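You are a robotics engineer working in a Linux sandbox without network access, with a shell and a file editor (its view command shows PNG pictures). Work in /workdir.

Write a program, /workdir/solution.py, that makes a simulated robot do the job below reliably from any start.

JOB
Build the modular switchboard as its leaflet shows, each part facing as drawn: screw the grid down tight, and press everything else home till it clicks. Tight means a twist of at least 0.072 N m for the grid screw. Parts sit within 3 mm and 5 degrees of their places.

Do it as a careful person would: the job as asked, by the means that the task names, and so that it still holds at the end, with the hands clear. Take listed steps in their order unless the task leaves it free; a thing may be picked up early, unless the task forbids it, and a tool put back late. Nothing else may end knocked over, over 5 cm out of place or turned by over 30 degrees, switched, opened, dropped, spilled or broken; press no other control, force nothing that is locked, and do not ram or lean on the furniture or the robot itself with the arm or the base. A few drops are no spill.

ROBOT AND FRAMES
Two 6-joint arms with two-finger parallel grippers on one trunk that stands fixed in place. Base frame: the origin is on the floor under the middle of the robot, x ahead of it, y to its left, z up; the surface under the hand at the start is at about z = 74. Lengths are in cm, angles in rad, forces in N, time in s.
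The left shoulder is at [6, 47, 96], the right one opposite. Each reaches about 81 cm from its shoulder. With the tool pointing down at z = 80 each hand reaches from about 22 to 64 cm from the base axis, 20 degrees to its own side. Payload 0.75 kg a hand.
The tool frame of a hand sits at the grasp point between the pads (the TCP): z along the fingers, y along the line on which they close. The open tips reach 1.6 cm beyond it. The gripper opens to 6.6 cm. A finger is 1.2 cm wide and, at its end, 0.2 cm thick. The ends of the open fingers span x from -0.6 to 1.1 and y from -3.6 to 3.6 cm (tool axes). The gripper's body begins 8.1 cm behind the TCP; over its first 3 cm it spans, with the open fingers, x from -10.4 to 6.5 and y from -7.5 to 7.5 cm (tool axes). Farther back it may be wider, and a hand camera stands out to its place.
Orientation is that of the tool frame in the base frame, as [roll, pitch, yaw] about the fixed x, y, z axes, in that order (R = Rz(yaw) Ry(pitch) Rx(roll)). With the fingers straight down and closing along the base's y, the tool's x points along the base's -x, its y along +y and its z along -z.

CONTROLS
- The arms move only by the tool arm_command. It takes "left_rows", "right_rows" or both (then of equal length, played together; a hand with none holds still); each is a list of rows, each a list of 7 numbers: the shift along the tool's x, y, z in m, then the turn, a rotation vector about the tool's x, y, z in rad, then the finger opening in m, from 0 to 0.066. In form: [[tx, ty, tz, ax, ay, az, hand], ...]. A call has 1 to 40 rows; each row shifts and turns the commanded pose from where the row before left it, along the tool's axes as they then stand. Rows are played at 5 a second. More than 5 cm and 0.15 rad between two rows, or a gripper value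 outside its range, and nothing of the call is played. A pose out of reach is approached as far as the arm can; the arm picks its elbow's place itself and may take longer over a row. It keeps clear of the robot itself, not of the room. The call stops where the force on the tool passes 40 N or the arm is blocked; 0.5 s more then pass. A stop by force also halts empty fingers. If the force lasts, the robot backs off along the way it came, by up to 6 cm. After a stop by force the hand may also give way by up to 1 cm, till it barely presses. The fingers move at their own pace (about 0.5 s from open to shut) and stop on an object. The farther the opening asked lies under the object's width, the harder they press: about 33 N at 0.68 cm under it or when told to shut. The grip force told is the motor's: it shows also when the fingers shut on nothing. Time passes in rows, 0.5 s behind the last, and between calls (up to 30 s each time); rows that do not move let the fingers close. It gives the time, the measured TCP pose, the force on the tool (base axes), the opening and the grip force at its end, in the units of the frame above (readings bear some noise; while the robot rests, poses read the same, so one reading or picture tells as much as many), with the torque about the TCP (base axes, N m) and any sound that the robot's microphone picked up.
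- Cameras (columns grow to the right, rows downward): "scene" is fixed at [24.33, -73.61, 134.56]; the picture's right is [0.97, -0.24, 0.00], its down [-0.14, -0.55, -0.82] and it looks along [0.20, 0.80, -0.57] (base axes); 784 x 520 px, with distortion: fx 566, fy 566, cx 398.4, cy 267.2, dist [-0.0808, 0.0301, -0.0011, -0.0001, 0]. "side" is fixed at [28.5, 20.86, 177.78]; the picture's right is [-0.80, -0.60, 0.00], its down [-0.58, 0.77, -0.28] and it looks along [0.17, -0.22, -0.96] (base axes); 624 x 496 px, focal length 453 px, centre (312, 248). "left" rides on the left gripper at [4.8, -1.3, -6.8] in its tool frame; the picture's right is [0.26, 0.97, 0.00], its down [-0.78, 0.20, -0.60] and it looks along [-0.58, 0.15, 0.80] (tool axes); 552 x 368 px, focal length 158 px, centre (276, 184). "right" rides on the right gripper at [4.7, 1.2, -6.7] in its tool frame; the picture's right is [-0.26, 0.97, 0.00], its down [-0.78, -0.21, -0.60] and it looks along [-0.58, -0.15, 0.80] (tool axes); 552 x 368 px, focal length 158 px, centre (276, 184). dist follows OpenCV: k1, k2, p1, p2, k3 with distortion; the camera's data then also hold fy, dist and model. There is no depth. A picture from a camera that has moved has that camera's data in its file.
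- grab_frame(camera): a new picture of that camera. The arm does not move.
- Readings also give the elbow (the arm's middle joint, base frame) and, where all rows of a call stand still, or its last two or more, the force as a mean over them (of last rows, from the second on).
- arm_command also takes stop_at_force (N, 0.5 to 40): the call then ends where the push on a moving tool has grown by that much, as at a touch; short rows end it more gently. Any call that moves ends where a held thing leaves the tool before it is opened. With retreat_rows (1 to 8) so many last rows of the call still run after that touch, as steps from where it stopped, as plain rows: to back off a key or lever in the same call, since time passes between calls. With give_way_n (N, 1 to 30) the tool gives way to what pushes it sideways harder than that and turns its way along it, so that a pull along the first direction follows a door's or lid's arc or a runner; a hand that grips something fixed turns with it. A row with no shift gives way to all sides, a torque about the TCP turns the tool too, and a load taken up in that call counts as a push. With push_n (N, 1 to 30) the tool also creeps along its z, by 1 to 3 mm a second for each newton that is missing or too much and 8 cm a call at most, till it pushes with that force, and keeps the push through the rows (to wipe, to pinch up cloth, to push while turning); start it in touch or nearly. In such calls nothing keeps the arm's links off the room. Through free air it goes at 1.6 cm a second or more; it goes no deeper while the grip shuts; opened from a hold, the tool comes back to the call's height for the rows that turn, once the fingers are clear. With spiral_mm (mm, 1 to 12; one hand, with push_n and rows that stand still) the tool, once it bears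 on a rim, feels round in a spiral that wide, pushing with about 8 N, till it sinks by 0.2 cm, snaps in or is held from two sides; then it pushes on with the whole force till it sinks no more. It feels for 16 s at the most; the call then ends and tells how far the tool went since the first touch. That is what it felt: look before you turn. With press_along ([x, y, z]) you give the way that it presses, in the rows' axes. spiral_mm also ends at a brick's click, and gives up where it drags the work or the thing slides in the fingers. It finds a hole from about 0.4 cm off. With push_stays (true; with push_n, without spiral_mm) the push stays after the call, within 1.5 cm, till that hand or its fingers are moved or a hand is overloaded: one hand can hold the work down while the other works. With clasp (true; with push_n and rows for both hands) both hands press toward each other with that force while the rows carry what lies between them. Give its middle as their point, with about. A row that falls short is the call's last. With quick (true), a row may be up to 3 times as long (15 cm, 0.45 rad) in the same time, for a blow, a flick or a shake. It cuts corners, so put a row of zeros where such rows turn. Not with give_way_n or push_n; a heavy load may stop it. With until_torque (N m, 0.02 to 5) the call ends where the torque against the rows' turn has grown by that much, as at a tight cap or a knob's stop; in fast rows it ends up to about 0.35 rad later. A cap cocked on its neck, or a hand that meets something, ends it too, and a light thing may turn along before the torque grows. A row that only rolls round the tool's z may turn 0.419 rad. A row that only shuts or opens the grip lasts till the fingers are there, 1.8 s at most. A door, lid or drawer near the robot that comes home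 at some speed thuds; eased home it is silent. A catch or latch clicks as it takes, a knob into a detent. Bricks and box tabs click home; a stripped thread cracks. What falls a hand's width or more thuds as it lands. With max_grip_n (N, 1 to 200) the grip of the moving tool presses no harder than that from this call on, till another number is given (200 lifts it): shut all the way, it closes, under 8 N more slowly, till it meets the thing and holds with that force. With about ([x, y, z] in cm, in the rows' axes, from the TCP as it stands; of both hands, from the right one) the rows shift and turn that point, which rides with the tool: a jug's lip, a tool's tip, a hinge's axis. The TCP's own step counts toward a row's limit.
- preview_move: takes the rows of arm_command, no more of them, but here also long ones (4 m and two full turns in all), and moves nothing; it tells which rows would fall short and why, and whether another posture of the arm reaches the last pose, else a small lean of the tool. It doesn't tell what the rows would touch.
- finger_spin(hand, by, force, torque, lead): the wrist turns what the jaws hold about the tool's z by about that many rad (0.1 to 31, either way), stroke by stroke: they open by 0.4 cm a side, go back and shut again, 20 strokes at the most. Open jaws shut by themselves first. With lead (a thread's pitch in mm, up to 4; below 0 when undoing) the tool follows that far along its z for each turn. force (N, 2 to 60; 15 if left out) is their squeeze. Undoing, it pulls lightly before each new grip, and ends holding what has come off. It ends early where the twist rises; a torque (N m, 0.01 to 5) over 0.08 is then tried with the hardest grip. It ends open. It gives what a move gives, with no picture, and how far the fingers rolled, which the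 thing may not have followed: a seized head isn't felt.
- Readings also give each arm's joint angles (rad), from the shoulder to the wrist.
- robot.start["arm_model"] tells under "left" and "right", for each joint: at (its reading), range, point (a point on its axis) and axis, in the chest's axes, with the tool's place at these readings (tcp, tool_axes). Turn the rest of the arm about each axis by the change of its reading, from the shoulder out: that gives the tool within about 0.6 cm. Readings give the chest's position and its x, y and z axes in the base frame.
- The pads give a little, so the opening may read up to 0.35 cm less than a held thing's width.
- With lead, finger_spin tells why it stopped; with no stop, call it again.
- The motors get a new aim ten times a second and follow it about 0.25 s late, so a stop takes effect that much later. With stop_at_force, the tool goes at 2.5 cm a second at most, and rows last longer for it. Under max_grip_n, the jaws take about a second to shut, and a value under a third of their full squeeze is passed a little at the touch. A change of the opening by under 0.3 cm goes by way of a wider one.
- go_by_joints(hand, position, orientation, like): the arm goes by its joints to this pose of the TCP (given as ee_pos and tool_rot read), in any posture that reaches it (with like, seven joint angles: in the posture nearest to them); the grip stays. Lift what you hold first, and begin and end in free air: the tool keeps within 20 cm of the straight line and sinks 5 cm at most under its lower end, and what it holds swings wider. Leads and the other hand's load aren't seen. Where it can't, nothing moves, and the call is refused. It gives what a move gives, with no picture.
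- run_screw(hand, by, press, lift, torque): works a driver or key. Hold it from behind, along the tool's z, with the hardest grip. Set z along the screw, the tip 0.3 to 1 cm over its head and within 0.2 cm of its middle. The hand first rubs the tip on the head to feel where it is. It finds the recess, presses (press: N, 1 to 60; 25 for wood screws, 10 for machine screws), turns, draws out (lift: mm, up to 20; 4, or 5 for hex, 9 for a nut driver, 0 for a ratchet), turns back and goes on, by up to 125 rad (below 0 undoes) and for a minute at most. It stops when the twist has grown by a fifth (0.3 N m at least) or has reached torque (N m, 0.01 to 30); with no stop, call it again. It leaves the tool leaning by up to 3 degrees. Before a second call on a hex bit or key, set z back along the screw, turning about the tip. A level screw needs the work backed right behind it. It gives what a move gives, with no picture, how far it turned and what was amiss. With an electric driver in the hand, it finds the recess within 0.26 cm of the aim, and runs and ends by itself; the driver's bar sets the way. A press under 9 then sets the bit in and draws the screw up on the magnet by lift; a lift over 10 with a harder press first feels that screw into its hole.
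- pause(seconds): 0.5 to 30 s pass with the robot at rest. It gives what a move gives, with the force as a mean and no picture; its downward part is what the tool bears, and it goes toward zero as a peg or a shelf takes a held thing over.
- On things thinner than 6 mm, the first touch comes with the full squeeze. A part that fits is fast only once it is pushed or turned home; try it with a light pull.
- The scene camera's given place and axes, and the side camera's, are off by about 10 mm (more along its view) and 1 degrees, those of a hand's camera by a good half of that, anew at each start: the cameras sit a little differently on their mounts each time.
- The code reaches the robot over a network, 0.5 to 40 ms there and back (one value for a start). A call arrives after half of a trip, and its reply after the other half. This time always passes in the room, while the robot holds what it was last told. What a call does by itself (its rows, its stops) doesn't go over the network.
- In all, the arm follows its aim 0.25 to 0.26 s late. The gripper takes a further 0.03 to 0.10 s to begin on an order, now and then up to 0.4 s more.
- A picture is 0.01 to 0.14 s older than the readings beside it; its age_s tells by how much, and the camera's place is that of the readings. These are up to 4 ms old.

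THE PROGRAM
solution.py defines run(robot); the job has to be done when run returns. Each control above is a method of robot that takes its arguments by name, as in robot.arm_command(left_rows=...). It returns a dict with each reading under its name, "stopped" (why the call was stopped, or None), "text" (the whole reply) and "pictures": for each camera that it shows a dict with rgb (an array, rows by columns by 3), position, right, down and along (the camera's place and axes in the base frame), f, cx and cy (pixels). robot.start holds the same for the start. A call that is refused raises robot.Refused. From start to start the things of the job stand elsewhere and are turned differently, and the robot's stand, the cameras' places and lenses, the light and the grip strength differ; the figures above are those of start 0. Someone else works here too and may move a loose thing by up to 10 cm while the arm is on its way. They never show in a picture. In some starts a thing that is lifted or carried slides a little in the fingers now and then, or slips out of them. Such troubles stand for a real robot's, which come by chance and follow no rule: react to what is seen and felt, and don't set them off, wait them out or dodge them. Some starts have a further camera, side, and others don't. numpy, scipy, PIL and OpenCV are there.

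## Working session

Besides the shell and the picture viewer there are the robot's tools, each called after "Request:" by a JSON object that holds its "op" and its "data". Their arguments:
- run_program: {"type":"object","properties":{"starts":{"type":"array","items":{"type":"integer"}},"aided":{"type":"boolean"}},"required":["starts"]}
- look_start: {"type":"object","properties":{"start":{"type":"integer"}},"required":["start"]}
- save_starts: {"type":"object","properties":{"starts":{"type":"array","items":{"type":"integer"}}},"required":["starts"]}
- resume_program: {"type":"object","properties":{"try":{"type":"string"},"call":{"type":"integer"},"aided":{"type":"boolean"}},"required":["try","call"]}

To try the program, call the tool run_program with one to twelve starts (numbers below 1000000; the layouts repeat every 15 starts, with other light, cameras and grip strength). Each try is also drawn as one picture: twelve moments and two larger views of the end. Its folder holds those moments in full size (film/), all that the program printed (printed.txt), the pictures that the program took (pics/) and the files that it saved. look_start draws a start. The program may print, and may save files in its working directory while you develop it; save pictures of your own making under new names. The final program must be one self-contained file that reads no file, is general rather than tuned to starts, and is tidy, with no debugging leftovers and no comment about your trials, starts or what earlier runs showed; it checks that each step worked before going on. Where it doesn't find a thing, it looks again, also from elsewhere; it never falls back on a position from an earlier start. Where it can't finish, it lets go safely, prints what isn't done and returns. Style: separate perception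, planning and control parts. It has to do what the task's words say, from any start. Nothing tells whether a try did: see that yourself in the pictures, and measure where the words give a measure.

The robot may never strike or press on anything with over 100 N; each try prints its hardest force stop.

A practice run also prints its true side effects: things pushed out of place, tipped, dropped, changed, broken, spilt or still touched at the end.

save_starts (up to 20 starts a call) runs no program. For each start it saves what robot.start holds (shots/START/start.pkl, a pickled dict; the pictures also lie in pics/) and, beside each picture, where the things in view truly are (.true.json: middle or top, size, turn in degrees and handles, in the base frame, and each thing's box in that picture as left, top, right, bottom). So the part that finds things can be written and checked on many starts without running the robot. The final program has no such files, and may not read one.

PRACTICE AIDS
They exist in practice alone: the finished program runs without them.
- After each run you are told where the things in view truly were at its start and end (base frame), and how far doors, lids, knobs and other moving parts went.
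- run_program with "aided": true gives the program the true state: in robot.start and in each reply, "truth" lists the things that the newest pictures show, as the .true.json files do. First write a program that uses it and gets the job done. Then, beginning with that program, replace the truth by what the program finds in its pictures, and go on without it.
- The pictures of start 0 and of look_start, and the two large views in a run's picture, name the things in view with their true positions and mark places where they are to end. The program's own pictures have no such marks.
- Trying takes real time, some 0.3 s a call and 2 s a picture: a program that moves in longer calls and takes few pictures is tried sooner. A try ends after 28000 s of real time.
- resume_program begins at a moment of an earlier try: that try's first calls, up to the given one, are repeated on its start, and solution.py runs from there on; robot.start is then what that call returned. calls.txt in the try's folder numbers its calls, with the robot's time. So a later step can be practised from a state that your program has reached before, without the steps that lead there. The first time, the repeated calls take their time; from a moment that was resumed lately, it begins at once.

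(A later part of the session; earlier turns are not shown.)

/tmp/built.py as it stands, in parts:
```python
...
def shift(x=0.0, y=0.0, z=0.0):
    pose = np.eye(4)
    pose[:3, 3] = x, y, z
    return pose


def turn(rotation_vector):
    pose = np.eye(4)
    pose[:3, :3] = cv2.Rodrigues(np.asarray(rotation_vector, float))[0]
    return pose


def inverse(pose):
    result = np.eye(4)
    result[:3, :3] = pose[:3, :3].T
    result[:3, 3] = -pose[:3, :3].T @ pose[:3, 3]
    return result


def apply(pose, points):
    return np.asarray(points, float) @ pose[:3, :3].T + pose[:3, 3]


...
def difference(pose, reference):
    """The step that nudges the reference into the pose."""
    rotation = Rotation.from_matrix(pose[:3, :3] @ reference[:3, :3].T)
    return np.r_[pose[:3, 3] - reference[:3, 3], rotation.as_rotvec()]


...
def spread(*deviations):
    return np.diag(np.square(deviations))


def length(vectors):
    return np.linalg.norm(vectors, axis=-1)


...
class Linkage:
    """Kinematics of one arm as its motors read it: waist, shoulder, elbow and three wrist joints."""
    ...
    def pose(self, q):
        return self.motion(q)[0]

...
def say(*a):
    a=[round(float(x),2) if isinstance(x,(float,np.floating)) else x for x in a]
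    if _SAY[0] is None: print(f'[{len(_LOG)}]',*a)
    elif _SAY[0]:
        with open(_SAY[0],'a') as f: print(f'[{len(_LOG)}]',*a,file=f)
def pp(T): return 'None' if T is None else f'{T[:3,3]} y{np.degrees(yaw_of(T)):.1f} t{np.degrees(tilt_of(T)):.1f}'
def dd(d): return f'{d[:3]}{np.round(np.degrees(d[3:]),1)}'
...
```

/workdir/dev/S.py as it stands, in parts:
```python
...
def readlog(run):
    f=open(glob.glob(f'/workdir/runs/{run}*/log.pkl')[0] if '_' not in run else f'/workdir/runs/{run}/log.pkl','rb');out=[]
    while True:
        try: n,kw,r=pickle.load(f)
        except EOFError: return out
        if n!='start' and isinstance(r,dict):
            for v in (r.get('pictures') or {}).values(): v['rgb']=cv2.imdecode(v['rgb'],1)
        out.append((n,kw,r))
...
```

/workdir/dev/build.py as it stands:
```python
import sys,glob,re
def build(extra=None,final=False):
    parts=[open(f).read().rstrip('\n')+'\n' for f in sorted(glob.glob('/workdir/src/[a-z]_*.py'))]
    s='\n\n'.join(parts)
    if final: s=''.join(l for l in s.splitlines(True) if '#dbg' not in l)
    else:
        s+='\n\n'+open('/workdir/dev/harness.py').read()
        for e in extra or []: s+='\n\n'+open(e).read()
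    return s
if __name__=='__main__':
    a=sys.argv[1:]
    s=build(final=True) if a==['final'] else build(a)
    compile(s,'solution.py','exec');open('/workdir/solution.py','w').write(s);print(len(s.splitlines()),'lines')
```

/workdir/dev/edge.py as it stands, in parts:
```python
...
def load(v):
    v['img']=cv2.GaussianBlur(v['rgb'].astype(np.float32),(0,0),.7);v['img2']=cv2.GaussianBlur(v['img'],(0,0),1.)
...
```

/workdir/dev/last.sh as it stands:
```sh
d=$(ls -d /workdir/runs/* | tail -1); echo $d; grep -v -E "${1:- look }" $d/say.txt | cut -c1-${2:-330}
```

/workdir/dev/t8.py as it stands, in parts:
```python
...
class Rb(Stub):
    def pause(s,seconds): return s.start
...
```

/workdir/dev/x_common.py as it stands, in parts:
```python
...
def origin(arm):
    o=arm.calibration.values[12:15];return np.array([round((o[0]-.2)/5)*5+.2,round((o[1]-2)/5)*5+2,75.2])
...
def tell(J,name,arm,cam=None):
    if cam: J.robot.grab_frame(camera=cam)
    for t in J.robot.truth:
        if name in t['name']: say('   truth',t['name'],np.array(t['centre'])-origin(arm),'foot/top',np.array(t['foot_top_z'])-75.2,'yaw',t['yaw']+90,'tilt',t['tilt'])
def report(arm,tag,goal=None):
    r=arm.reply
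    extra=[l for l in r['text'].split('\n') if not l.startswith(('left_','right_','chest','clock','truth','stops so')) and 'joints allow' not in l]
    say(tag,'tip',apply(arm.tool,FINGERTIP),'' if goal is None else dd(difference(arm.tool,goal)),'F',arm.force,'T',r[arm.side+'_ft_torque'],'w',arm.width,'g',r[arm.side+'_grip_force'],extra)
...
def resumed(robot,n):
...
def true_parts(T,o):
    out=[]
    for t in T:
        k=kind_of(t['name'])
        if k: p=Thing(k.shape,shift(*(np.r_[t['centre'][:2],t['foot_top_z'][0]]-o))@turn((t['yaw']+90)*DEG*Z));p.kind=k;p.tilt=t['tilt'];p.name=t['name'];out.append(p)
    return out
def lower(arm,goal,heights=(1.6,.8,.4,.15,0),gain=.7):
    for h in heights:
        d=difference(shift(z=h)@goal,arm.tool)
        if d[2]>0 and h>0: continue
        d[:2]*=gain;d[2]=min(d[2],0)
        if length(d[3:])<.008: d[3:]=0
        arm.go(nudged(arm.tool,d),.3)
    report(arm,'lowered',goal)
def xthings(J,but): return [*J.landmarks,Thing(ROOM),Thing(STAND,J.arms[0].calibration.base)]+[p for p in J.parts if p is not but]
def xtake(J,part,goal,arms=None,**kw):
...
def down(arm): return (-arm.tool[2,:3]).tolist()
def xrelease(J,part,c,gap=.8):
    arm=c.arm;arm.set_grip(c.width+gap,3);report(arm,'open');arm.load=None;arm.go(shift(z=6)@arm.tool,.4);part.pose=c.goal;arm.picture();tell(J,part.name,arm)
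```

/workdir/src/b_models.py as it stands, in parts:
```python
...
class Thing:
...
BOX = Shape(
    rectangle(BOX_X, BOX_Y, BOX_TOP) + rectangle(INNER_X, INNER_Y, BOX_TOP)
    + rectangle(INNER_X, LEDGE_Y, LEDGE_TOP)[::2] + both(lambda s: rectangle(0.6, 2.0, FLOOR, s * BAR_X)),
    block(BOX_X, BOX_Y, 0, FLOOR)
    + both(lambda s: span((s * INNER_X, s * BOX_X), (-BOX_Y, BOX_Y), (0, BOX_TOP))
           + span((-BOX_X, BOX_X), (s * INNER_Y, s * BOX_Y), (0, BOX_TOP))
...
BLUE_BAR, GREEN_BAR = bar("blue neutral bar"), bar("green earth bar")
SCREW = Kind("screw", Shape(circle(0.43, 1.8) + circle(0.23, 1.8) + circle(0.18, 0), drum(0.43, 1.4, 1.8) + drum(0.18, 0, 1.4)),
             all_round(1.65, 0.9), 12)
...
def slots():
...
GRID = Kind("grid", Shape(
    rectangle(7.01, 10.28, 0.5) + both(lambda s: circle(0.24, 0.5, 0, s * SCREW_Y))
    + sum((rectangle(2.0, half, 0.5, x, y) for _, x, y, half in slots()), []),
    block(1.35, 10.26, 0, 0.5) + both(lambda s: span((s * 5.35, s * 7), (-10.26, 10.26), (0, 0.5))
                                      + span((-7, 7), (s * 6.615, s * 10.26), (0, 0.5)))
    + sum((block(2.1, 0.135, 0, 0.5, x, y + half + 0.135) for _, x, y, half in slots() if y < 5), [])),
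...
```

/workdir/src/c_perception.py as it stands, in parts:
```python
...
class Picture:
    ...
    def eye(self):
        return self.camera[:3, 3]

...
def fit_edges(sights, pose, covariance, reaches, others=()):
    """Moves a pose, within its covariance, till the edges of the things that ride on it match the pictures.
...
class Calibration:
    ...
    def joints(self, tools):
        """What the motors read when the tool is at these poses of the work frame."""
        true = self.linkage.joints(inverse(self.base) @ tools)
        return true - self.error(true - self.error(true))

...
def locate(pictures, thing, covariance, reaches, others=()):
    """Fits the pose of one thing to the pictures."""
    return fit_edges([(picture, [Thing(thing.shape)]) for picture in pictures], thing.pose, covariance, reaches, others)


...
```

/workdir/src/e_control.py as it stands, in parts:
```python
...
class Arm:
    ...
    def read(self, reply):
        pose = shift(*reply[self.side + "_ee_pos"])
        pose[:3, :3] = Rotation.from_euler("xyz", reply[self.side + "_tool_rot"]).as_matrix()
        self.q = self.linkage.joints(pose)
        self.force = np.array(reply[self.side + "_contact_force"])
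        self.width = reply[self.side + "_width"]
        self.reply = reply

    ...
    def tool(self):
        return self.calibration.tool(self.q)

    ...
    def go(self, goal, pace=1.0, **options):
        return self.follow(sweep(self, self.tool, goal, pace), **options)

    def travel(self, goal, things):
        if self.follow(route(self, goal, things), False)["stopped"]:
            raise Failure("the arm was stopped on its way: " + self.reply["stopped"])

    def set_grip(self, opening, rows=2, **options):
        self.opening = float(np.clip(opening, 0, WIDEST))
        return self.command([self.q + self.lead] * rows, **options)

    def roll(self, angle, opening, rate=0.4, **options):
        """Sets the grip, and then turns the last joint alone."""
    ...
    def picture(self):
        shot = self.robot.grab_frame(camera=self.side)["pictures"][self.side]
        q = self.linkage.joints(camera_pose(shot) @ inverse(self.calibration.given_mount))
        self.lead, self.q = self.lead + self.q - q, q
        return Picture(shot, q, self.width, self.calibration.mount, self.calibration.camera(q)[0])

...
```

```bash
cd /workdir && sh dev/last.sh '14.7 -12.8' 400
```

```text
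/workdir/runs/018_start1
[1] start tip [-0.19 -8.97  4.79]  F [ 0.3  1.  -0.5] T [0.03, -0.06, 0.0] w 0.78 g 32.9 []
[1] 1.0 [-3.05 -1.82  0.03 -3.05 -1.83 -3.05] [3.05 1.22 3.11 3.05 2.2  3.05]
[3]   screw z 3.29 22 36 in hand [ 0.36 -0.06  1.53] box [-0.01  0.01 -0.  ] y-0.4 t0.1 axis [ 0.01 -9.36  4.78] lead [ 1.99 -2.13  3.62  3.76  0.06 -1.07]
[3] [-0.06  0.36 -0.  ]
[4] [ 0.14  0.28 -0.  ]
[5] [-0.01 -0.11 -0.  ]
[8]   screw z 3.71 27 37 in hand [-0.29  0.12  1.39] box [-0.09 -0.05 -0.04] y-0.2 t0.1 axis [ 0.12 -8.85  5.01] lead [ 2.29  8.12 -7.66  3.81 12.51 -5.1 ]
[9] turn tip [-0.11 -8.45  4.96]  F [1.4 1.6 1.5] T [-0.07, 0.18, -0.02] w 0.81 g 14.0 []
[9]    2.6 271.9
[10]   screw z 3.59 24 37 in hand [-0.2  -0.03  1.39] box [ 0.02 -0.02  0.  ] y-0.6 t0.1 axis [-0.   -8.83  4.95] lead [ 0.73  4.15 -2.46  2.66  4.62 -3.4 ]
[10]    truth grid screw [-0.1 -9.   4.5] foot/top [3.6 5.4] yaw 64.0 tilt 0
[12]   screw z 3.62 24 37 in hand [-0.16  0.09  1.46] box [-0.08 -0.08 -0.02] y-0.2 t0.1 axis [ 0.01 -8.95  5.01] lead [ 2.34  5.9  -3.55  2.92  0.93 -2.05]
[13] turn tip [ 0.05 -8.39  4.95]  F [3.6 2.6 0.4] T [-0.01, 0.13, 0.01] w 0.81 g 20.9 []
[13]    2.6 280.1
[14]   screw z 3.53 24 33 in hand [-0.15 -0.04  1.44] box [ 0.13  0.06 -0.01] y-0.3 t0.2 axis [ 0.15 -8.8   4.93] lead [ 2.91  3.51 -1.82  1.79  9.87 -1.3 ]
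[14]    truth grid screw [ 0.  -8.9  4.4] foot/top [3.5 5.3] yaw 128.0 tilt 0
[16]   screw z 3.58 25 36 in hand [0.01 0.05 1.41] box [ 0.01 -0.   -0.03] y-0.0 t0.1 axis [-0.03 -8.98  4.92] lead [ 2.67  5.44 -6.05  1.45  3.38 -4.1 ]
[17] turn tip [ 0.01 -8.58  4.87]  F [-3.5 -3.8 -0.2] T [0.15, -0.01, 0.0] w 0.78 g 20.2 []
[17]    2.59 289.1
[18]   screw z 3.5 24 30 in hand [ 0.01 -0.03  1.4 ] box [ 0.11  0.05 -0.  ] y-0.2 t0.1 axis [ 0.12 -8.97  4.86] lead [ 4.41  4.12 -5.36  2.17  7.71  2.27]
[18]    truth grid screw [ 0.  -8.9  4.4] foot/top [3.5 5.3] yaw 192.0 tilt 0
[20]   screw z 3.53 25 36 in hand [-0.15  0.1   1.51] box [ 0.02  0.   -0.04] y0.1 t0.1 axis [ 0.14 -8.86  4.95] lead [ 3.01  4.6  -3.    3.01  8.5  -9.31]
[21] turn tip [-0.   -8.42  4.9 ]  F [0.1 0.  0.8] T [0.05, 0.05, -0.03] w 0.81 g 13.4 []
[21]    2.6 298.0
[22]   screw z 3.48 28 37 in hand [-0.18 -0.03  1.44] box [ 0.1   0.02 -0.  ] y-0.4 t0.2 axis [ 0.1  -8.81  4.89] lead [2.71 1.22 1.02 0.89 5.43 4.62]
[22]    truth grid screw [ 0.  -9.   4.3] foot/top [3.4 5.2] yaw 254.0 tilt 0
[24]   screw z 3.41 23 37 in hand [-0.09  0.13  1.55] box [-0.03 -0.05 -0.03] y-0.2 t0.1 axis [-0.02 -8.9   4.88] lead [ 1.24  4.34 -5.14  3.2   5.63 -8.37]
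[25] turn tip [-0.04 -8.52  4.87]  F [ 0.1  0.7 -0.2] T [-0.01, 0.14, -0.01] w 0.81 g 19.8 []
[25]    2.6 306.1
[26]   screw z 3.37 26 33 in hand [-0.06 -0.03  1.5 ] box [0.09 0.05 0.01] y-0.5 t0.1 axis [ 0.06 -8.9   4.85] lead [ 2.3  -0.    1.85  3.41  0.44 -0.92]
[26]    truth grid screw [-0.1 -8.9  4.3] foot/top [3.4 5.2] yaw -42.0 tilt 0
[28]   screw z 3.35 25 36 in hand [-0.08  0.02  1.52] box [-0.04 -0.06 -0.02] y-0.4 t0.1 axis [-0.03 -9.02  4.8 ] lead [ 2.54  3.27 -6.21  3.16  3.73 -4.23]
[29] turn tip [-0.11 -8.47  4.76]  F [0.4 1.6 0.1] T [-0.04, 0.14, -0.01] w 0.78 g 24.4 []
[29]    2.6 314.7
[30]   screw z 3.33 27 31 in hand [-0.14 -0.03  1.46] box [0.05 0.01 0.01] y-0.5 t0.1 axis [ 0.03 -8.86  4.77] lead [ 2.17 -0.98  0.9   0.83  3.24  0.01]
[30]    truth grid screw [-0.1 -9.   4.2] foot/top [3.3 5.1] yaw 20.0 tilt 0
[32]   screw z 3.26 29 37 in hand [-0.21  0.09  1.59] box [-0.09 -0.06 -0.04] y-0.3 t0.1 axis [ 0.04 -8.91  4.77] lead [ 2.05  1.88 -4.49  3.5   7.7  -7.85]
[33] turn tip [-0.08 -8.45  4.74]  F [-0.6 -2.1  0. ] T [0.15, -0.02, -0.02] w 0.81 g 20.7 []
[33]    2.6 322.5
[34]   screw z 3.24 26 33 in hand [-0.16 -0.04  1.54] box [0.04 0.   0.02] y-0.5 t0.2 axis [ 0.03 -8.84  4.77] lead [ 2.37  0.02 -0.98  0.1   5.94  3.4 ]
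[34]    truth grid screw [-0.1 -9.   4.1] foot/top [3.2 5. ] yaw 84.0 tilt 0
[36]   screw z 3.2 29 36 in hand [-0.1   0.08  1.65] box [-0.07 -0.04 -0.03] y-0.3 t0.1 axis [-0.06 -8.95  4.77] lead [  1.27   2.    -4.92   2.98   4.28 -10.97]
[37] turn tip [-0.09 -8.46  4.76]  F [2.4 3.2 0.5] T [-0.06, 0.15, 0.02] w 0.81 g 17.6 []
[37]    2.6 333.5
[38]   screw z 3.24 28 34 in hand [-0.14 -0.03  1.55] box [ 0.05  0.01 -0.  ] y-0.5 t0.1 axis [ 0.02 -8.86  4.75] lead [ 0.59 -0.61 -0.39  5.03  4.52  0.48]
[38]    truth grid screw [-0.1 -9.   4.1] foot/top [3.2 5. ] yaw -12.0 tilt 0
[40]   screw z 3.18 25 36 in hand [-0.19  0.04  1.66] box [-0.06 -0.06 -0.04] y-0.4 t0.1 axis [ 0.05 -8.97  4.74] lead [ 2.85  2.45 -6.62  3.57  8.82 -5.77]
[41] turn tip [ 0.33 -9.36  4.76]  F [-2.2 -1.7  0.3] T [-0.01, -0.2, -0.1] w 0.78 g 18.9 ['stopped in row 6 (right hand): the torque grew by the amount asked; the commanded pose is now the measured one']
[41]    -1.49 340.7
[42]   screw z 3.52 21 36 in hand [-0.36 -0.04  1.27] box [-0.02 -0.01  0.02] y-0.6 t0.1 axis [ 0.12 -9.31  4.76] lead [ 2.91  3.08 -5.75 -0.39  0.88  2.77]
[42]    truth grid screw [-0.1 -8.9  4.1] foot/top [3.2 5. ] yaw -13.0 tilt 0
[42] real 130.75 cpu 0.64
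```

```bash
cd /workdir && tail -1 runs/018*/calls.txt; cat > dev/x5.py <<'E'
def experiment(robot):
    J=resumed(robot,1);L,R=J.arms;arm=R
    def see(tag=''):
        p=arm.picture()
        b=locate([p],Thing(BOX),spread(.2,.2,.1,.005,.005,.01),(4,3,2),[Thing(GRID.shape,shift(z=4.1))])
        say(tag,'in hand',apply(inverse(p.tool)@b.pose,[0,-9,5]),'box',pp(b.pose),'w',arm.width,'g',arm.reply['right_grip_force'])
        return apply(b.pose,[0,-9,4.75])
    def centre(x):
        h=see()
        for k in range(4):
            d=(h-apply(arm.tool,[x,0,1.63]))*[1,1,0]
            if length(d)<.07: break
            arm.go(shift(*d*.9)@arm.tool,.3)
    arm.roll(.87-arm.q[5],1.7)
    for x in (-.35,-.55,-.75):
        centre(x);arm.set_grip(0,5,max_grip_n=6);see('GRIP');arm.set_grip(1.7,3)
    for T in (.1,.15,.2,.3,.5):
        arm.roll(2-arm.q[5],1.7);centre(.1)
        arm.set_grip(0,5,max_grip_n=200);see('GRIP');t0=arm.reply['right_ft_torque']
        arm.roll(.9,0,rate=.03,until_torque=T);report(arm,f'turn {T} {t0} q6 {arm.q[5]:.2f}');see();tell(J,'screw',arm)
        arm.read(robot.pause(seconds=1));say(arm.reply['right_ft_torque'])
E
python3 dev/build.py dev/x_common.py dev/x5.py
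```

```text
209 340.7 s grab_frame
1098 lines
```

Request:
{"op": "resume_program", "data": {"try": "018_start1", "call": 209, "aided": true}}

```text
start 1: the program ran to its end; ended at 448 s after 77 calls; force stops 0; side effects: grid screw is still touched; picture: runs/019_start1/film.png
truly, at the start (base frame, cm): grey module grid middle [36.2, 29.0, 77.6], turned -90.0 degrees; blue neutral bar middle [52.2, -18.5, 75.9], turned -90.0 degrees; green earth bar middle [57.2, -18.5, 75.9], turned -90.0 degrees; grid screw middle [46.6, -26.8, 76.1], turned 159.0 degrees; grid screw middle [54.9, -10.8, 76.1], turned 31.0 degrees; amber indicator module middle [36.4, -33.0, 76.9], turned 134.0 degrees; white rocker switch middle [30.6, -13.4, 76.9], turned -138.0 degrees; white rocker switch middle [40.0, -27.4, 76.9], turned -90.0 degrees; white rocker switch middle [26.7, -6.2, 75.7], turned -2.0 degrees; fan regulator middle [51.6, -26.8, 77.4], turned -89.0 degrees; red power switch middle [32.5, -27.4, 76.9], turned -90.0 degrees; socket module middle [42.3, -20.7, 76.9], turned -10.0 degrees; cream blank module middle [29.3, -36.9, 76.9], turned 103.0 degrees; white rocker switch middle [43.4, -14.3, 76.9], turned -132.0 degrees; grey bell push middle [33.8, -22.0, 76.9], turned 25.0 degrees; white cover plate middle [51.8, 29.0, 77.7], turned -90.0 degrees
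truly, at the end (base frame, cm): grey module grid middle [40.3, 1.9, 79.5], turned -90.0 degrees; blue neutral bar middle [43.3, 1.9, 76.5], turned -90.0 degrees; green earth bar middle [37.3, 1.9, 76.5], turned -90.0 degrees; grid screw middle [40.3, -7.1, 79.3], turned -134.0 degrees; grid screw middle [54.9, -10.8, 76.1], turned 30.0 degrees; amber indicator module middle [36.4, -33.0, 76.9], turned 134.0 degrees; white rocker switch middle [30.6, -13.4, 76.9], turned -138.0 degrees; white rocker switch middle [40.0, -27.4, 76.9], turned -90.0 degrees; white rocker switch middle [26.7, -6.2, 75.7], turned -2.0 degrees; fan regulator middle [51.6, -26.8, 77.4], turned -89.0 degrees; red power switch middle [32.5, -27.4, 76.9], turned -90.0 degrees; socket module middle [42.3, -20.7, 76.9], turned -10.0 degrees; cream blank module middle [29.3, -36.9, 76.9], turned 103.0 degrees; white rocker switch middle [43.4, -14.3, 76.9], turned -132.0 degrees; grey bell push middle [33.8, -22.0, 76.9], turned 25.0 degrees; white cover plate middle [51.8, 29.0, 77.7], turned -90.0 degrees
```

```bash
cd /workdir && sh dev/last.sh '14.7 -12.8|\]  in hand' 400
```

```text
/workdir/runs/019_start1
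[9] GRIP in hand [-1.52 -0.51  1.41] box [ 0.15  0.02 -0.04] y-0.5 t0.0 w 0.0 g 0.0
[17] GRIP in hand [-0.39 -0.05  1.73] box [ 0.07 -0.   -0.05] y-0.7 t0.1 w 0.78 g 12.3
[25] GRIP in hand [-0.81 -0.01  1.35] box [ 0.02 -0.02  0.03] y-0.5 t0.1 w 0.0 g 6.1
[33] GRIP in hand [ 0.09 -0.04  1.66] box [ 0.12 -0.05  0.02] y-0.3 t0.1 w 0.73 g 33.0
[34] turn 0.1 [-0.02, 0.04, -0.03] q6 2.87 tip [ 0.1  -8.71  4.92]  F [ 0.4 -0.6  1.2] T [0.0, 0.01, 0.03] w 0.73 g 33.6 []
[35]    truth grid screw [ 0.  -9.1  4.1] foot/top [3.2 5. ] yaw -13.0 tilt 0
[36] [0.0, 0.01, 0.04]
[44] GRIP in hand [ 0.18 -0.05  1.39] box [ 0.09 -0.06  0.03] y-0.3 t0.1 w 0.78 g 32.9
[45] turn 0.15 [0.01, -0.05, -0.02] q6 2.89 tip [ 0.03 -8.91  4.83]  F [3.2 3.  4.4] T [-0.19, 0.08, 0.08] w 0.78 g 32.9 []
[46]    truth grid screw [ 0.  -9.1  4.1] foot/top [3.2 5. ] yaw -22.0 tilt 0
[47] [0.08, -0.21, 0.04]
[53] GRIP in hand [ 0.19 -0.05  1.65] box [ 0.1  -0.05  0.01] y-0.3 t0.1 w 0.73 g 33.8
[54] turn 0.2 [0.1, -0.11, -0.03] q6 2.90 tip [ 0.1  -8.75  4.93]  F [1.2 1.6 2.9] T [-0.1, 0.13, 0.0] w 0.78 g 33.0 []
[55]    truth grid screw [ 0.  -9.1  4.1] foot/top [3.2 5. ] yaw -22.0 tilt 0
[56] [-0.1, 0.14, 0.01]
[63] GRIP in hand [ 0.11 -0.06  1.38] box [ 0.12 -0.05  0.03] y-0.2 t0.1 w 0.78 g 33.3
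[64] turn 0.3 [-0.12, 0.07, 0.0] q6 2.88 tip [ 0.04 -8.88  4.75]  F [-1.  -0.9  0.3] T [0.09, -0.09, 0.07] w 0.78 g 33.5 []
[65]    truth grid screw [ 0.  -9.1  4.1] foot/top [3.2 5. ] yaw -45.0 tilt 0
[66] [0.07, -0.12, 0.03]
[74] GRIP in hand [-0.02 -0.06  1.62] box [ 0.14 -0.06  0.02] y0.0 t0.1 w 0.73 g 33.2
[75] turn 0.5 [0.05, -0.03, -0.04] q6 2.90 tip [ 0.24 -8.67  4.9 ]  F [0.5 1.1 1.1] T [-0.08, 0.09, 0.07] w 0.73 g 32.7 []
[76]    truth grid screw [ 0.1 -9.1  4.1] foot/top [3.2 5. ] yaw -44.0 tilt 0
[77] [-0.01, -0.02, 0.01]
[77] real 185.6 cpu 0.95
```

```bash
cd /workdir && python3 -m dev.calls 019 2-16 | cut -c1-200; cat > dev/x5.py <<'E'
def experiment(robot):
    J=resumed(robot,1);L,R=J.arms;arm=R
    def see(tag=''):
        p=arm.picture()
        b=locate([p],Thing(BOX),spread(.2,.2,.1,.005,.005,.01),(4,3,2),[Thing(GRID.shape,shift(z=4.1))])
        say(tag,'in hand',apply(inverse(p.tool)@b.pose,[0,-9,5]),'w',arm.width,'g',arm.reply['right_grip_force'],'yaw',[t['yaw'] for t in robot.truth if 'screw' in t['name']][0],'lead6',arm.lead[5]*1e3)
        return apply(b.pose,[0,-9,4.62])
    def centre(x):
        h=see()
        for k in range(5):
            d=(h-apply(arm.tool,[x,0,1.63]))
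            if length(d[:2])<.13 and abs(d[2])<.07: break
            arm.go(shift(*d*.7)@arm.tool,.3)
    for rate,T in ((.05,.04),(.05,.06),(.05,.08),(.05,.1),(.05,.12),(.15,.1),(.15,.13),(.4,.13),(.4,.16),(.4,.2),(.4,.3)):
        arm.roll(1-arm.q[5],1.5);centre(.05)
        arm.set_grip(0,5,max_grip_n=200);see('GRIP');t0=arm.reply['right_ft_torque']
        arm.roll(1.8,0,rate=rate,until_torque=T);see(f'turn rate {rate} T {T} {t0[2]} {arm.reply["right_ft_torque"][2]} q6 {arm.q[5]:.2f} {arm.reply["stopped"]} {arm.reply.get("heard")}')
E
python3 dev/build.py dev/x_common.py dev/x5.py
```

```text
2 8 [0. 0. 0.] {} [40.42, -6.92, 81.5] [ 0.86  0.77  1.2  -0.    1.16  0.86] [2.4, 2.0, -0.1] 1.7 []
4 1 [ 0.63 -0.02  0.  ] {} [40.26, -7.11, 81.44] [ 0.86  0.76  1.22 -0.    1.15  0.87] [7.2, 6.1, 2.9] 1.7 []
5 1 [0.48 0.14 0.  ] {} [40.1, -7.14, 81.44] [ 0.86  0.76  1.24 -0.    1.14  0.87] [8.4, 7.4, 1.2] 1.65 []
6 1 [ 0.34  0.16 -0.  ] {} [39.99, -7.11, 81.43] [ 0.87  0.76  1.24 -0.    1.14  0.88] [8.3, 6.9, 1.7] 1.67 []
7 1 [ 0.24  0.14 -0.  ] {} [39.81, -7.12, 81.45] [ 0.87  0.75  1.24 -0.    1.14  0.89] [7.7, 6.0, 2.3] 1.7 []
8 5 [0. 0. 0.] {'max_grip_n': 6} [38.77, -6.44, 81.43] [ 0.89  0.75  1.24 -0.    1.15  0.89] [2.5, 2.5, -0.1] 0.0 []
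10 3 [0. 0. 0.] {} [38.81, -6.59, 81.43] [ 0.89  0.75  1.24 -0.    1.15  0.89] [1.8, 1.7, 2.6] 1.67 []
12 1 [-0.73 -0.29  0.  ] {} [38.98, -6.76, 81.46] [ 0.89  0.75  1.24 -0.    1.15  0.88] [-3.7, -4.5, 0.0] 1.7 []
13 1 [-0.57 -0.15  0.  ] {} [39.67, -7.03, 81.71] [ 0.87  0.75  1.23 -0.    1.16  0.87] [-5.4, -6.3, 0.4] 1.7 []
14 1 [ 0.05  0.09 -0.  ] {} [39.76, -6.94, 81.72] [ 0.87  0.76  1.23 -0.    1.16  0.87] [-4.8, -6.2, 0.3] 1.7 []
15 1 [ 0.14  0.01 -0.  ] {} [39.76, -6.93, 81.73] [ 0.87  0.76  1.23 -0.    1.16  0.87] [-3.2, -3.0, 0.6] 1.7 []
16 5 [0. 0. 0.] {'max_grip_n': 6} [39.76, -6.9, 81.73] [ 0.87  0.76  1.22 -0.    1.16  0.87] [-2.2, -3.4, 0.7] 0.78 []
1094 lines
```

Request:
{"op": "resume_program", "data": {"try": "018_start1", "call": 205, "aided": true}}

```text
start 1: the program ran to its end; ended at 447 s after 122 calls; force stops 0; side effects: grid screw is still touched; picture: runs/020_start1/film.png
truly, at the start (base frame, cm): grey module grid middle [36.2, 29.0, 77.6], turned -90.0 degrees; blue neutral bar middle [52.2, -18.5, 75.9], turned -90.0 degrees; green earth bar middle [57.2, -18.5, 75.9], turned -90.0 degrees; grid screw middle [46.6, -26.8, 76.1], turned 159.0 degrees; grid screw middle [54.9, -10.8, 76.1], turned 31.0 degrees; amber indicator module middle [36.4, -33.0, 76.9], turned 134.0 degrees; white rocker switch middle [30.6, -13.4, 76.9], turned -138.0 degrees; white rocker switch middle [40.0, -27.4, 76.9], turned -90.0 degrees; white rocker switch middle [26.7, -6.2, 75.7], turned -2.0 degrees; fan regulator middle [51.6, -26.8, 77.4], turned -89.0 degrees; red power switch middle [32.5, -27.4, 76.9], turned -90.0 degrees; socket module middle [42.3, -20.7, 76.9], turned -10.0 degrees; cream blank module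 middle [29.3, -36.9, 76.9], turned 103.0 degrees; white rocker switch middle [43.4, -14.3, 76.9], turned -132.0 degrees; grey bell push middle [33.8, -22.0, 76.9], turned 25.0 degrees; white cover plate middle [51.8, 29.0, 77.7], turned -90.0 degrees
truly, at the end (base frame, cm): grey module grid middle [40.4, 2.0, 79.5], turned -90.0 degrees; blue neutral bar middle [43.3, 2.0, 76.5], turned -90.0 degrees; green earth bar middle [37.3, 2.0, 76.5], turned -90.0 degrees; grid screw middle [54.9, -10.8, 76.1], turned 31.0 degrees; amber indicator module middle [36.4, -33.0, 76.9], turned 134.0 degrees; white rocker switch middle [30.6, -13.4, 76.9], turned -138.0 degrees; white rocker switch middle [40.0, -27.4, 76.9], turned -90.0 degrees; white rocker switch middle [26.7, -6.2, 75.7], turned -2.0 degrees; fan regulator middle [51.6, -26.8, 77.4], turned -89.0 degrees; red power switch middle [32.5, -27.4, 76.9], turned -90.0 degrees; socket module middle [42.3, -20.7, 76.9], turned -9.0 degrees; cream blank module middle [29.3, -36.9, 76.9], turned 103.0 degrees; white rocker switch middle [43.4, -14.3, 76.9], turned -132.0 degrees; grey bell push middle [33.8, -22.0, 76.9], turned 25.0 degrees; white cover plate middle [51.8, 29.0, 77.7], turned -90.0 degrees; black regulator knob middle [55.7, -34.5, 75.9], turned 90.0 degrees
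```

```bash
cd /workdir && sh dev/last.sh '14.7 -12.8|\]  in hand' 400
```

```text
/workdir/runs/020_start1
[10] GRIP in hand [ 0.12 -0.05  1.43] w 0.78 g 33.2 yaw -102.0 lead6 -0.35
[12] turn rate 0.05 T 0.04 0.06 -0.07 q6 1.30 stopped in row 10 (right hand): the torque grew by the amount asked; the commanded pose is now the measured one None in hand [ 0.22 -0.03  1.36] w 0.78 g 33.1 yaw -114.0 lead6 -0.65
[21] GRIP in hand [ 0.17 -0.04  1.41] w 0.78 g 33.2 yaw -114.0 lead6 6.31
[23] turn rate 0.05 T 0.06 0.0 -0.01 q6 1.06 stopped in row 5 (right hand): the torque grew by the amount asked; the commanded pose is now the measured one None in hand [ 0.15 -0.05  1.41] w 0.78 g 32.9 yaw -114.0 lead6 -0.36
[32] GRIP in hand [ 0.14 -0.04  1.48] w 0.76 g 32.7 yaw -114.0 lead6 5.42
[34] turn rate 0.05 T 0.08 -0.01 -0.02 q6 1.04 stopped in row 5 (right hand): the torque grew by the amount asked; the commanded pose is now the measured one None in hand [ 0.12 -0.04  1.49] w 0.78 g 32.6 yaw -114.0 lead6 -1.35
[43] GRIP in hand [ 0.2  -0.04  1.47] w 0.76 g 33.1 yaw -114.0 lead6 3.5
[45] turn rate 0.05 T 0.1 0.01 -0.01 q6 1.04 stopped in row 5 (right hand): the torque grew by the amount asked; the commanded pose is now the measured one None in hand [ 0.17 -0.04  1.48] w 0.78 g 32.9 yaw -114.0 lead6 -0.61
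[54] GRIP in hand [ 0.3  -0.03  1.43] w 0.76 g 32.8 yaw -114.0 lead6 17.36
[56] turn rate 0.05 T 0.12 0.02 -0.06 q6 1.64 stopped in row 17 (right hand): the torque grew by the amount asked; the commanded pose is now the measured one None in hand [ 0.33 -0.02  1.39] w 0.76 g 33.4 yaw -144.0 lead6 1.38
[65] GRIP in hand [ 0.21 -0.04  1.44] w 0.76 g 32.8 yaw -143.0 lead6 2.4
[67] turn rate 0.15 T 0.1 -0.02 -0.03 q6 1.47 stopped in row 7 (right hand): the torque grew by the amount asked; the commanded pose is now the measured one None in hand [ 0.36 -0.03  1.44] w 0.73 g 33.0 yaw -143.0 lead6 0.1
[76] GRIP in hand [ 0.23 -0.04  1.52] w 0.76 g 32.4 yaw -143.0 lead6 10.13
[78] turn rate 0.15 T 0.13 0.04 -0.03 q6 2.55 stopped in row 15 (right hand): the torque grew by the amount asked; the commanded pose is now the measured one None in hand [ 0.76 -0.03  1.45] w 0.76 g 32.8 yaw -157.0 lead6 2.51
[87] GRIP in hand [ 0.05 -0.05  1.52] w 0.76 g 33.0 yaw -156.0 lead6 15.63
[89] turn rate 0.4 T 0.13 0.06 -0.14 q6 2.43 stopped in row 7 (right hand): the torque grew by the amount asked; the commanded pose is now the measured one None in hand [ 0.48 -0.03  1.47] w 0.73 g 32.7 yaw -156.0 lead6 1.53
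[98] GRIP in hand [ 0.16 -0.05  1.44] w 0.76 g 33.0 yaw -156.0 lead6 20.22
[100] turn rate 0.4 T 0.16 -0.01 -0.1 q6 1.99 stopped in row 6 (right hand): the torque grew by the amount asked; the commanded pose is now the measured one None in hand [ 0.59 -0.11  1.36] w 0.78 g 33.2 yaw -156.0 lead6 -1.23
[109] GRIP in hand [ 0.28 -0.04  1.4 ] w 0.73 g 33.4 yaw -156.0 lead6 16.96
[111] turn rate 0.4 T 0.2 0.04 0.06 q6 2.79 None None in hand [ 0.17 -0.18  1.58] w 0.76 g 32.6 yaw -156.0 lead6 25.95
[120] GRIP in hand [-0.64 -0.04  1.41] w 0.0 g 23.3 yaw 31.0 lead6 7.22
[122] turn rate 0.4 T 0.3 0.05 -0.01 q6 2.73 None None in hand [-0.19  0.26  1.38] w 0.0 g 23.4 yaw 31.0 lead6 18.44
[122] real 236.86 cpu 1.5
```

```bash
cd /workdir && cat dev/plot.py; cat > dev/t10.py <<'E'
from dev.S import *
st=pickle.load(open('shots/1/start.pkl','rb'));K=Linkage(st,'right');D=[]
for run in ('014','016','017','018','019','020'):
    q=None;LG=readlog(run)
    for i,(n,kw,r) in enumerate(LG):
        if n=='grab_frame' or 'right_ee_pos' not in r: continue
        T=P4(r['right_ee_pos'],Rotation.from_euler('xyz',r['right_tool_rot']).as_matrix());qn=K.joints(T);qr=np.delete(r['right_joint angles'],2)
        if 'right_rows' in kw and q is not None:
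            C=K.pose(q)
            for row in kw['right_rows']: C=C@shift(*np.array(row[:3])*100)@turn(row[3:6])
            D.append((run,i,K.joints(C)-q,qn-q,qr-qq,len(kw['right_rows']),r['right_grip_force'],len(kw)>1))
        q=qn;qq=qr
for d in D:
    if d[0]=='020' and d[1]<60: print(d[1],d[5],(d[2]*1e3).round(1),(d[3]*1e3).round(1),(d[4]*1e3).round(0),d[6]>5,d[7])
E
python3 -m dev.t10
```

```text
import numpy as np,cv2
def plot(series,w=520,h=200,title=''):
    im=np.full((h,w,3),255,np.uint8);lo=min(np.min(s) for s in series);hi=max(np.max(s) for s in series)+1e-9
    y=lambda v:(h-8-(np.array(v)-lo)/(hi-lo)*(h-22))
    cv2.line(im,(0,int(y(0))),(w,int(y(0))),(200,200,200))
    for s,c in zip(series,[(0,0,0),(220,0,0),(0,130,0),(0,0,230)]):
        p=np.c_[np.linspace(4,w-4,len(s)),y(s)].astype(np.int32);cv2.polylines(im,[p],False,c,1,cv2.LINE_AA)
        for u in p: cv2.circle(im,tuple(u),1,c,-1)
    cv2.putText(im,f'{title} [{lo:.1f},{hi:.1f}]',(4,11),0,.4,(0,0,0));return im
2 7 [    0.      0.      0.     -0.     -0.  -1607.4] [    0.      0.     -0.1     1.9     0.3 -1602.7] [    0.     0.     0.     3.     0. -1602.] False False
4 1 [-3.6  1.6  2.  -0.  -3.6 -3.5] [-2.2 -2.1  4.   0.  -1.9 -6.2] [-2.  0.  0.  0.  1. -6.] False False
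5 1 [-2.3  3.2 -0.9 -0.  -2.3 -2.3] [-2.9  0.8 -1.6  0.   0.7 -2.9] [-3.  0.  0.  0.  0. -3.] False False
6 1 [-0.3  2.6  0.2 -0.  -2.8 -0.3] [ 0.1  1.9 -3.3 -0.   1.4  2.1] [ 0.  2. -2.  0.  0.  0.] False False
7 1 [-0.4  1.2  2.5 -0.  -3.7 -0.4] [-0.4  0.3 -0.2  0.6 -0.9 -2.6] [ 0.  0. -2.  0.  0.  0.] False False
8 1 [-0.3  0.6  3.5 -0.  -4.1 -0.3] [ 0.1  1.1 -1.3  0.   0.3 -2.9] [ 0.  0.  0.  0. -1. -4.] False False
9 5 [-0.  0.  0.  0.  0. -0.] [-1.3 -0.3  0.6  1.2 -2.   0.3] [0. 0. 0. 0. 0. 0.] True True
11 39 [   0.    0.    0.    0.    0. 1800.] [ -0.8   0.5  -1.4   0.1   3.4 311.1] [ -2.   0.   0.   0.   1. 311.] True True
13 3 [   0.     0.     0.    -0.     0.  -304.2] [   1.2   -1.6    1.7   -2.    -3.7 -309.1] [   0.    0.    0.    0.   -3. -309.] False False
15 1 [ 0.8 -2.3  9.2 -0.  -6.8  0.8] [-0.9 -0.9  2.8  2.4 -5.3 -0.8] [ 0.  0.  2.  2. -4. -2.] False False
16 1 [ 0.9 -2.9  9.7 -0.  -6.8  1. ] [-0.  -1.2  2.4 -0.3 -2.5  0.1] [ 0. -2.  5.  0. -5.  0.] False False
17 1 [ 1.  -2.8  9.5 -0.  -6.7  1. ] [ 0.2 -2.4  4.7 -0.6 -5.  -0.5] [ 0. -3.  4.  0. -3.  2.] False False
18 1 [ 1.  -2.5  9.1 -0.  -6.5  1. ] [-0.4 -2.4  4.6  0.9 -5.3 -0.8] [ 0. -4.  7. -2. -9.  0.] False False
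19 1 [ 1.1 -2.5  8.9 -0.  -6.4  1.1] [  0.8  -6.6  12.3  -2.6 -13.2   1.8] [  0.  -5.  10.   0. -11.   0.] False False
20 5 [ 0.  0. -0. -0.  0. -0.] [ 0.  -0.9  1.3 -0.   3.2  4.1] [ 0. -2.  2.  0.  2.  2.] True True
22 39 [   0.   -0.    0.   -0.   -0. 1800.] [ 0.6 -3.9  7.5 -1.  -8.  58. ] [ 2. -1.  5. -2. -5. 59.] True True
24 3 [  0.    0.    0.    0.   -0.  -56.7] [ -0.1   1.   -3.4   0.5   7.6 -63.3] [  0.   0.  -2.   0.   5. -61.] False False
26 1 [-0.2  2.5  1.3 -0.  -3.8 -0.1] [-0.1  0.2 -0.3  0.6 -0.7 -0.4] [0. 0. 0. 0. 0. 0.] False False
27 1 [-0.2  1.8  2.8 -0.  -4.6 -0.2] [ 1.3 -0.3  0.2 -2.6 -3.8  3.3] [ 0.  0.  0.  0. -3.  0.] False False
28 1 [-0.4  0.   6.5 -0.  -6.5 -0.4] [-1.1  0.4  1.1  2.1 -6.3 -2.1] [ 0.  0.  2.  0. -7.  0.] False False
29 1 [-0.2 -2.8 10.5 -0.  -7.7 -0.2] [ -0.3  -6.3  11.9   0.5 -13.6  -0.6] [  0.  -6.  11.   0. -12.   0.] False False
30 1 [-0.2 -2.4 10.  -0.  -7.6 -0.1] [ -0.2  -4.8   8.9   0.2 -10.   -0.4] [  0.  -6.  10.   0. -13.   0.] False False
31 5 [ 0.  0.  0. -0. -0.  0.] [-0.8 -2.3  4.3 -2.7 -0.1 -0.6] [-2.  0.  4.  0.  2. -2.] True True
33 39 [   0.    0.    0.    0.    0. 1800.] [-0.  -2.7  4.5  0.6 -3.7 45.7] [ 0. -4.  3.  0. -3. 46.] True True
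35 3 [  0.    0.    0.    0.   -0.  -39.4] [  0.5  -0.2  -0.6   0.1  -0.3 -42.6] [  2.   0.   0.  -1.   0. -42.] False False
37 1 [ 0.2  0.6  6.  -0.  -6.6  0.3] [0. 0. 0. 0. 0. 0.] [0. 0. 0. 0. 0. 0.] False False
38 1 [ 0.6  1.   5.2 -0.  -6.1  0.6] [-0.4  0.3 -0.1  1.3 -1.9 -2. ] [ 0.  0.  0.  0. -2.  0.] False False
39 1 [ 0.5 -0.1  6.9 -0.  -6.8  0.5] [ 1.3  1.1 -0.2 -2.  -5.7  2.1] [ 0.  0.  2.  1. -7. -2.] False False
40 1 [ 0.  -3.3 11.7 -0.  -8.4  0.1] [-0.1 -1.5  2.9  0.3 -3.6 -0.3] [ 0. -2.  2.  0. -4.  0.] False False
41 1 [ 0.  -3.4 11.9 -0.  -8.5  0.1] [ -0.4  -6.4  12.1   0.5 -13.8  -0.8] [  0.  -5.  12.   0. -14.   0.] False False
42 5 [ 0. -0.  0. -0.  0.  0.] [-0.9 -6.4 11.7 -1.  -9.4 -0.6] [-2. -5.  9. -3. -7.  2.] True True
44 39 [   0.    0.    0.   -0.    0. 1800.] [ 0.5  0.5 -1.1 -1.   3.2 47.1] [ 0. -2.  1.  2.  0. 45.] True True
46 3 [ -0.   -0.    0.    0.   -0.  -41.6] [  0.3  -1.6   0.4   2.   -0.1 -56.7] [  2.   0.   0.   1.   0. -57.] False False
48 1 [ 0.   0.6  5.6 -0.  -6.2  0.1] [-1.  -0.7  2.3  0.5 -3.7 -3.3] [-2.  0.  0.  0. -1. -2.] False False
49 1 [ 1.   1.3  5.  -0.1 -6.3  1.1] [ 0.1  0.6 -0.3 -0.  -0.2  0.1] [ 0.  0.  2.  0. -2.  0.] False False
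50 1 [ 0.9  0.9  5.2 -0.1 -6.1  1. ] [ 0.1 -1.4  3.2 -0.6 -4.5  0.3] [ 0. -2.  2.  0. -4.  0.] False False
51 1 [ 1.   0.5  5.7 -0.1 -6.2  1.1] [-0.5 -1.3  2.7  2.  -3.8 -1.5] [ 0.  0.  3.  0. -3.  0.] False False
52 1 [ 0.9  0.2  6.2 -0.1 -6.5  0.9] [ 0.3 -1.8  3.5 -0.8 -4.5  2.6] [ 0. -1.  4.  0. -5.  0.] False False
53 5 [ 0.  0. -0. -0.  0. -0.] [ 0.5  1.  -1.2 -2.3  1.3  1.6] [ 0. -2.  0. -3.  0.  3.] True True
55 39 [   0.   -0.    0.    0.   -0. 1800.] [  0.2  -8.6  16.6  -5.8 -11.4 655.1] [  0.  -7.  15.  -4. -11. 653.] True True
57 4 [   0.     0.     0.    -0.     0.  -637.7] [   4.1   -0.7    0.2    2.8   -5.1 -635.7] [   5.   -2.    0.    2.   -5. -635.] False False
59 1 [-0.9  1.5  3.6  0.  -5.1 -0.9] [ 0.6  0.2 -0.1 -2.9  0.4 -2.1] [ 0.  0.  0. -2.  0. -2.] False False
```

```bash
cd /workdir && cat >> dev/x_common.py <<'E'
def xsee(J,c,tag=''):
    arm=c.arm;p=arm.picture();k=c.kind;Rt=np.kron(np.eye(2),p.tool[:3,:3])
    h=locate([p],Thing(k.shape,p.tool@c.held),Rt@spread(.2,.04,.2,.03,.05,.02)@Rt.T,(5,3,2))
    d=difference(inverse(p.tool)@h.pose,c.held);c.held=inverse(p.tool)@h.pose
    b=fit_edges([(p,J.built)],J.box,spread(.2,.2,.1,.005,.005,.01),(4,3,2),[Thing(k.shape,h.pose)]);J.box=b.pose
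    say('   see',tag,'held',dd(d),h.found,h.sought,'box',pp(b.pose),b.found,b.sought,'off goal',dd(difference(h.pose,b.pose@c.goal)))
def xput(J,part,goal,h,arms=None,**kw):
    c=xtake(J,part,goal,arms,max_grip_n=200);c.kind=part.kind;arm=c.arm;G=lambda z:J.box@shift(z=z)@c.goal@inverse(c.held)
    arm.travel(G(h+3),xthings(J,part));xsee(J,c);lower(arm,G(h));xsee(J,c)
    arm.set_grip(0,2,press_along=down(arm),**kw);report(arm,'spiral');xsee(J,c);tell(J,part.name,arm)
    xrelease(J,part,c);J.built.append(part);say('clock',arm.reply['clock'])
E
cat > dev/x5.py <<'E'
def experiment(robot):
    J=resumed(robot,1);L,R=J.arms;arm=R
    import json;J.parts=true_parts(json.load(open('/workdir/shots/1/pics/000_scene.true.json'))['things'],origin(R))
    get=lambda k:[p for p in J.parts if p.kind is k]
    get(GRID)[0].pose=shift(z=4.1);J.built=[Thing(BOX),get(GRID)[0]];J.box=shift()
    J.parts=[p for p in J.parts if p.kind not in (BLUE_BAR,GREEN_BAR) and p is not get(SCREW)[0]]
    arm.set_grip(1.5,3);arm.go(shift(z=6)@arm.tool,.4)
    S=list(slots())
    for i,n in ((4,0),(3,0),(2,1),(6,0)):
        k,x,y,_=S[i]
        xput(J,get(k)[n],shift(x,y,2.3),2.6,push_n=15,spiral_mm=4)
E
python3 dev/build.py dev/x_common.py dev/x5.py
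```

```text
1099 lines
```

Request:
{"op": "resume_program", "data": {"try": "018_start1", "call": 205, "aided": true}}

```text
start 1: the program ran to its end; ended at 472 s after 99 calls; force stops 0; side effects: none; picture: runs/021_start1/film.png
truly, at the start (base frame, cm): grey module grid middle [36.2, 29.0, 77.6], turned -90.0 degrees; blue neutral bar middle [52.2, -18.5, 75.9], turned -90.0 degrees; green earth bar middle [57.2, -18.5, 75.9], turned -90.0 degrees; grid screw middle [46.6, -26.8, 76.1], turned 159.0 degrees; grid screw middle [54.9, -10.8, 76.1], turned 31.0 degrees; amber indicator module middle [36.4, -33.0, 76.9], turned 134.0 degrees; white rocker switch middle [30.6, -13.4, 76.9], turned -138.0 degrees; white rocker switch middle [40.0, -27.4, 76.9], turned -90.0 degrees; white rocker switch middle [26.7, -6.2, 75.7], turned -2.0 degrees; fan regulator middle [51.6, -26.8, 77.4], turned -89.0 degrees; red power switch middle [32.5, -27.4, 76.9], turned -90.0 degrees; socket module middle [42.3, -20.7, 76.9], turned -10.0 degrees; cream blank module middle [29.3, -36.9, 76.9], turned 103.0 degrees; white rocker switch middle [43.4, -14.3, 76.9], turned -132.0 degrees; grey bell push middle [33.8, -22.0, 76.9], turned 25.0 degrees; white cover plate middle [51.8, 29.0, 77.7], turned -90.0 degrees
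truly, at the end (base frame, cm): grey module grid middle [40.2, 2.0, 79.5], turned -90.0 degrees; blue neutral bar middle [43.1, 2.0, 76.5], turned -90.0 degrees; green earth bar middle [37.1, 2.0, 76.5], turned -90.0 degrees; grid screw middle [54.9, -10.8, 76.1], turned 30.0 degrees; amber indicator module middle [36.4, -33.0, 76.9], turned 134.0 degrees; white rocker switch middle [43.5, 0.9, 79.5], turned -90.0 degrees; white rocker switch middle [43.5, 3.2, 79.4], turned -90.0 degrees; white rocker switch middle [26.7, -6.2, 75.7], turned -2.0 degrees; fan regulator middle [43.5, -2.5, 79.9], turned -90.0 degrees; red power switch middle [32.5, -27.4, 76.9], turned -90.0 degrees; socket module middle [36.8, 4.3, 79.5], turned -90.0 degrees; cream blank module middle [29.3, -36.9, 76.9], turned 103.0 degrees; white rocker switch middle [43.4, -14.3, 76.9], turned -132.0 degrees; grey bell push middle [33.8, -22.0, 76.9], turned 25.0 degrees; white cover plate middle [51.8, 29.0, 77.7], turned -90.0 degrees; black regulator knob middle [55.7, -34.5, 75.9], turned 90.0 degrees
```

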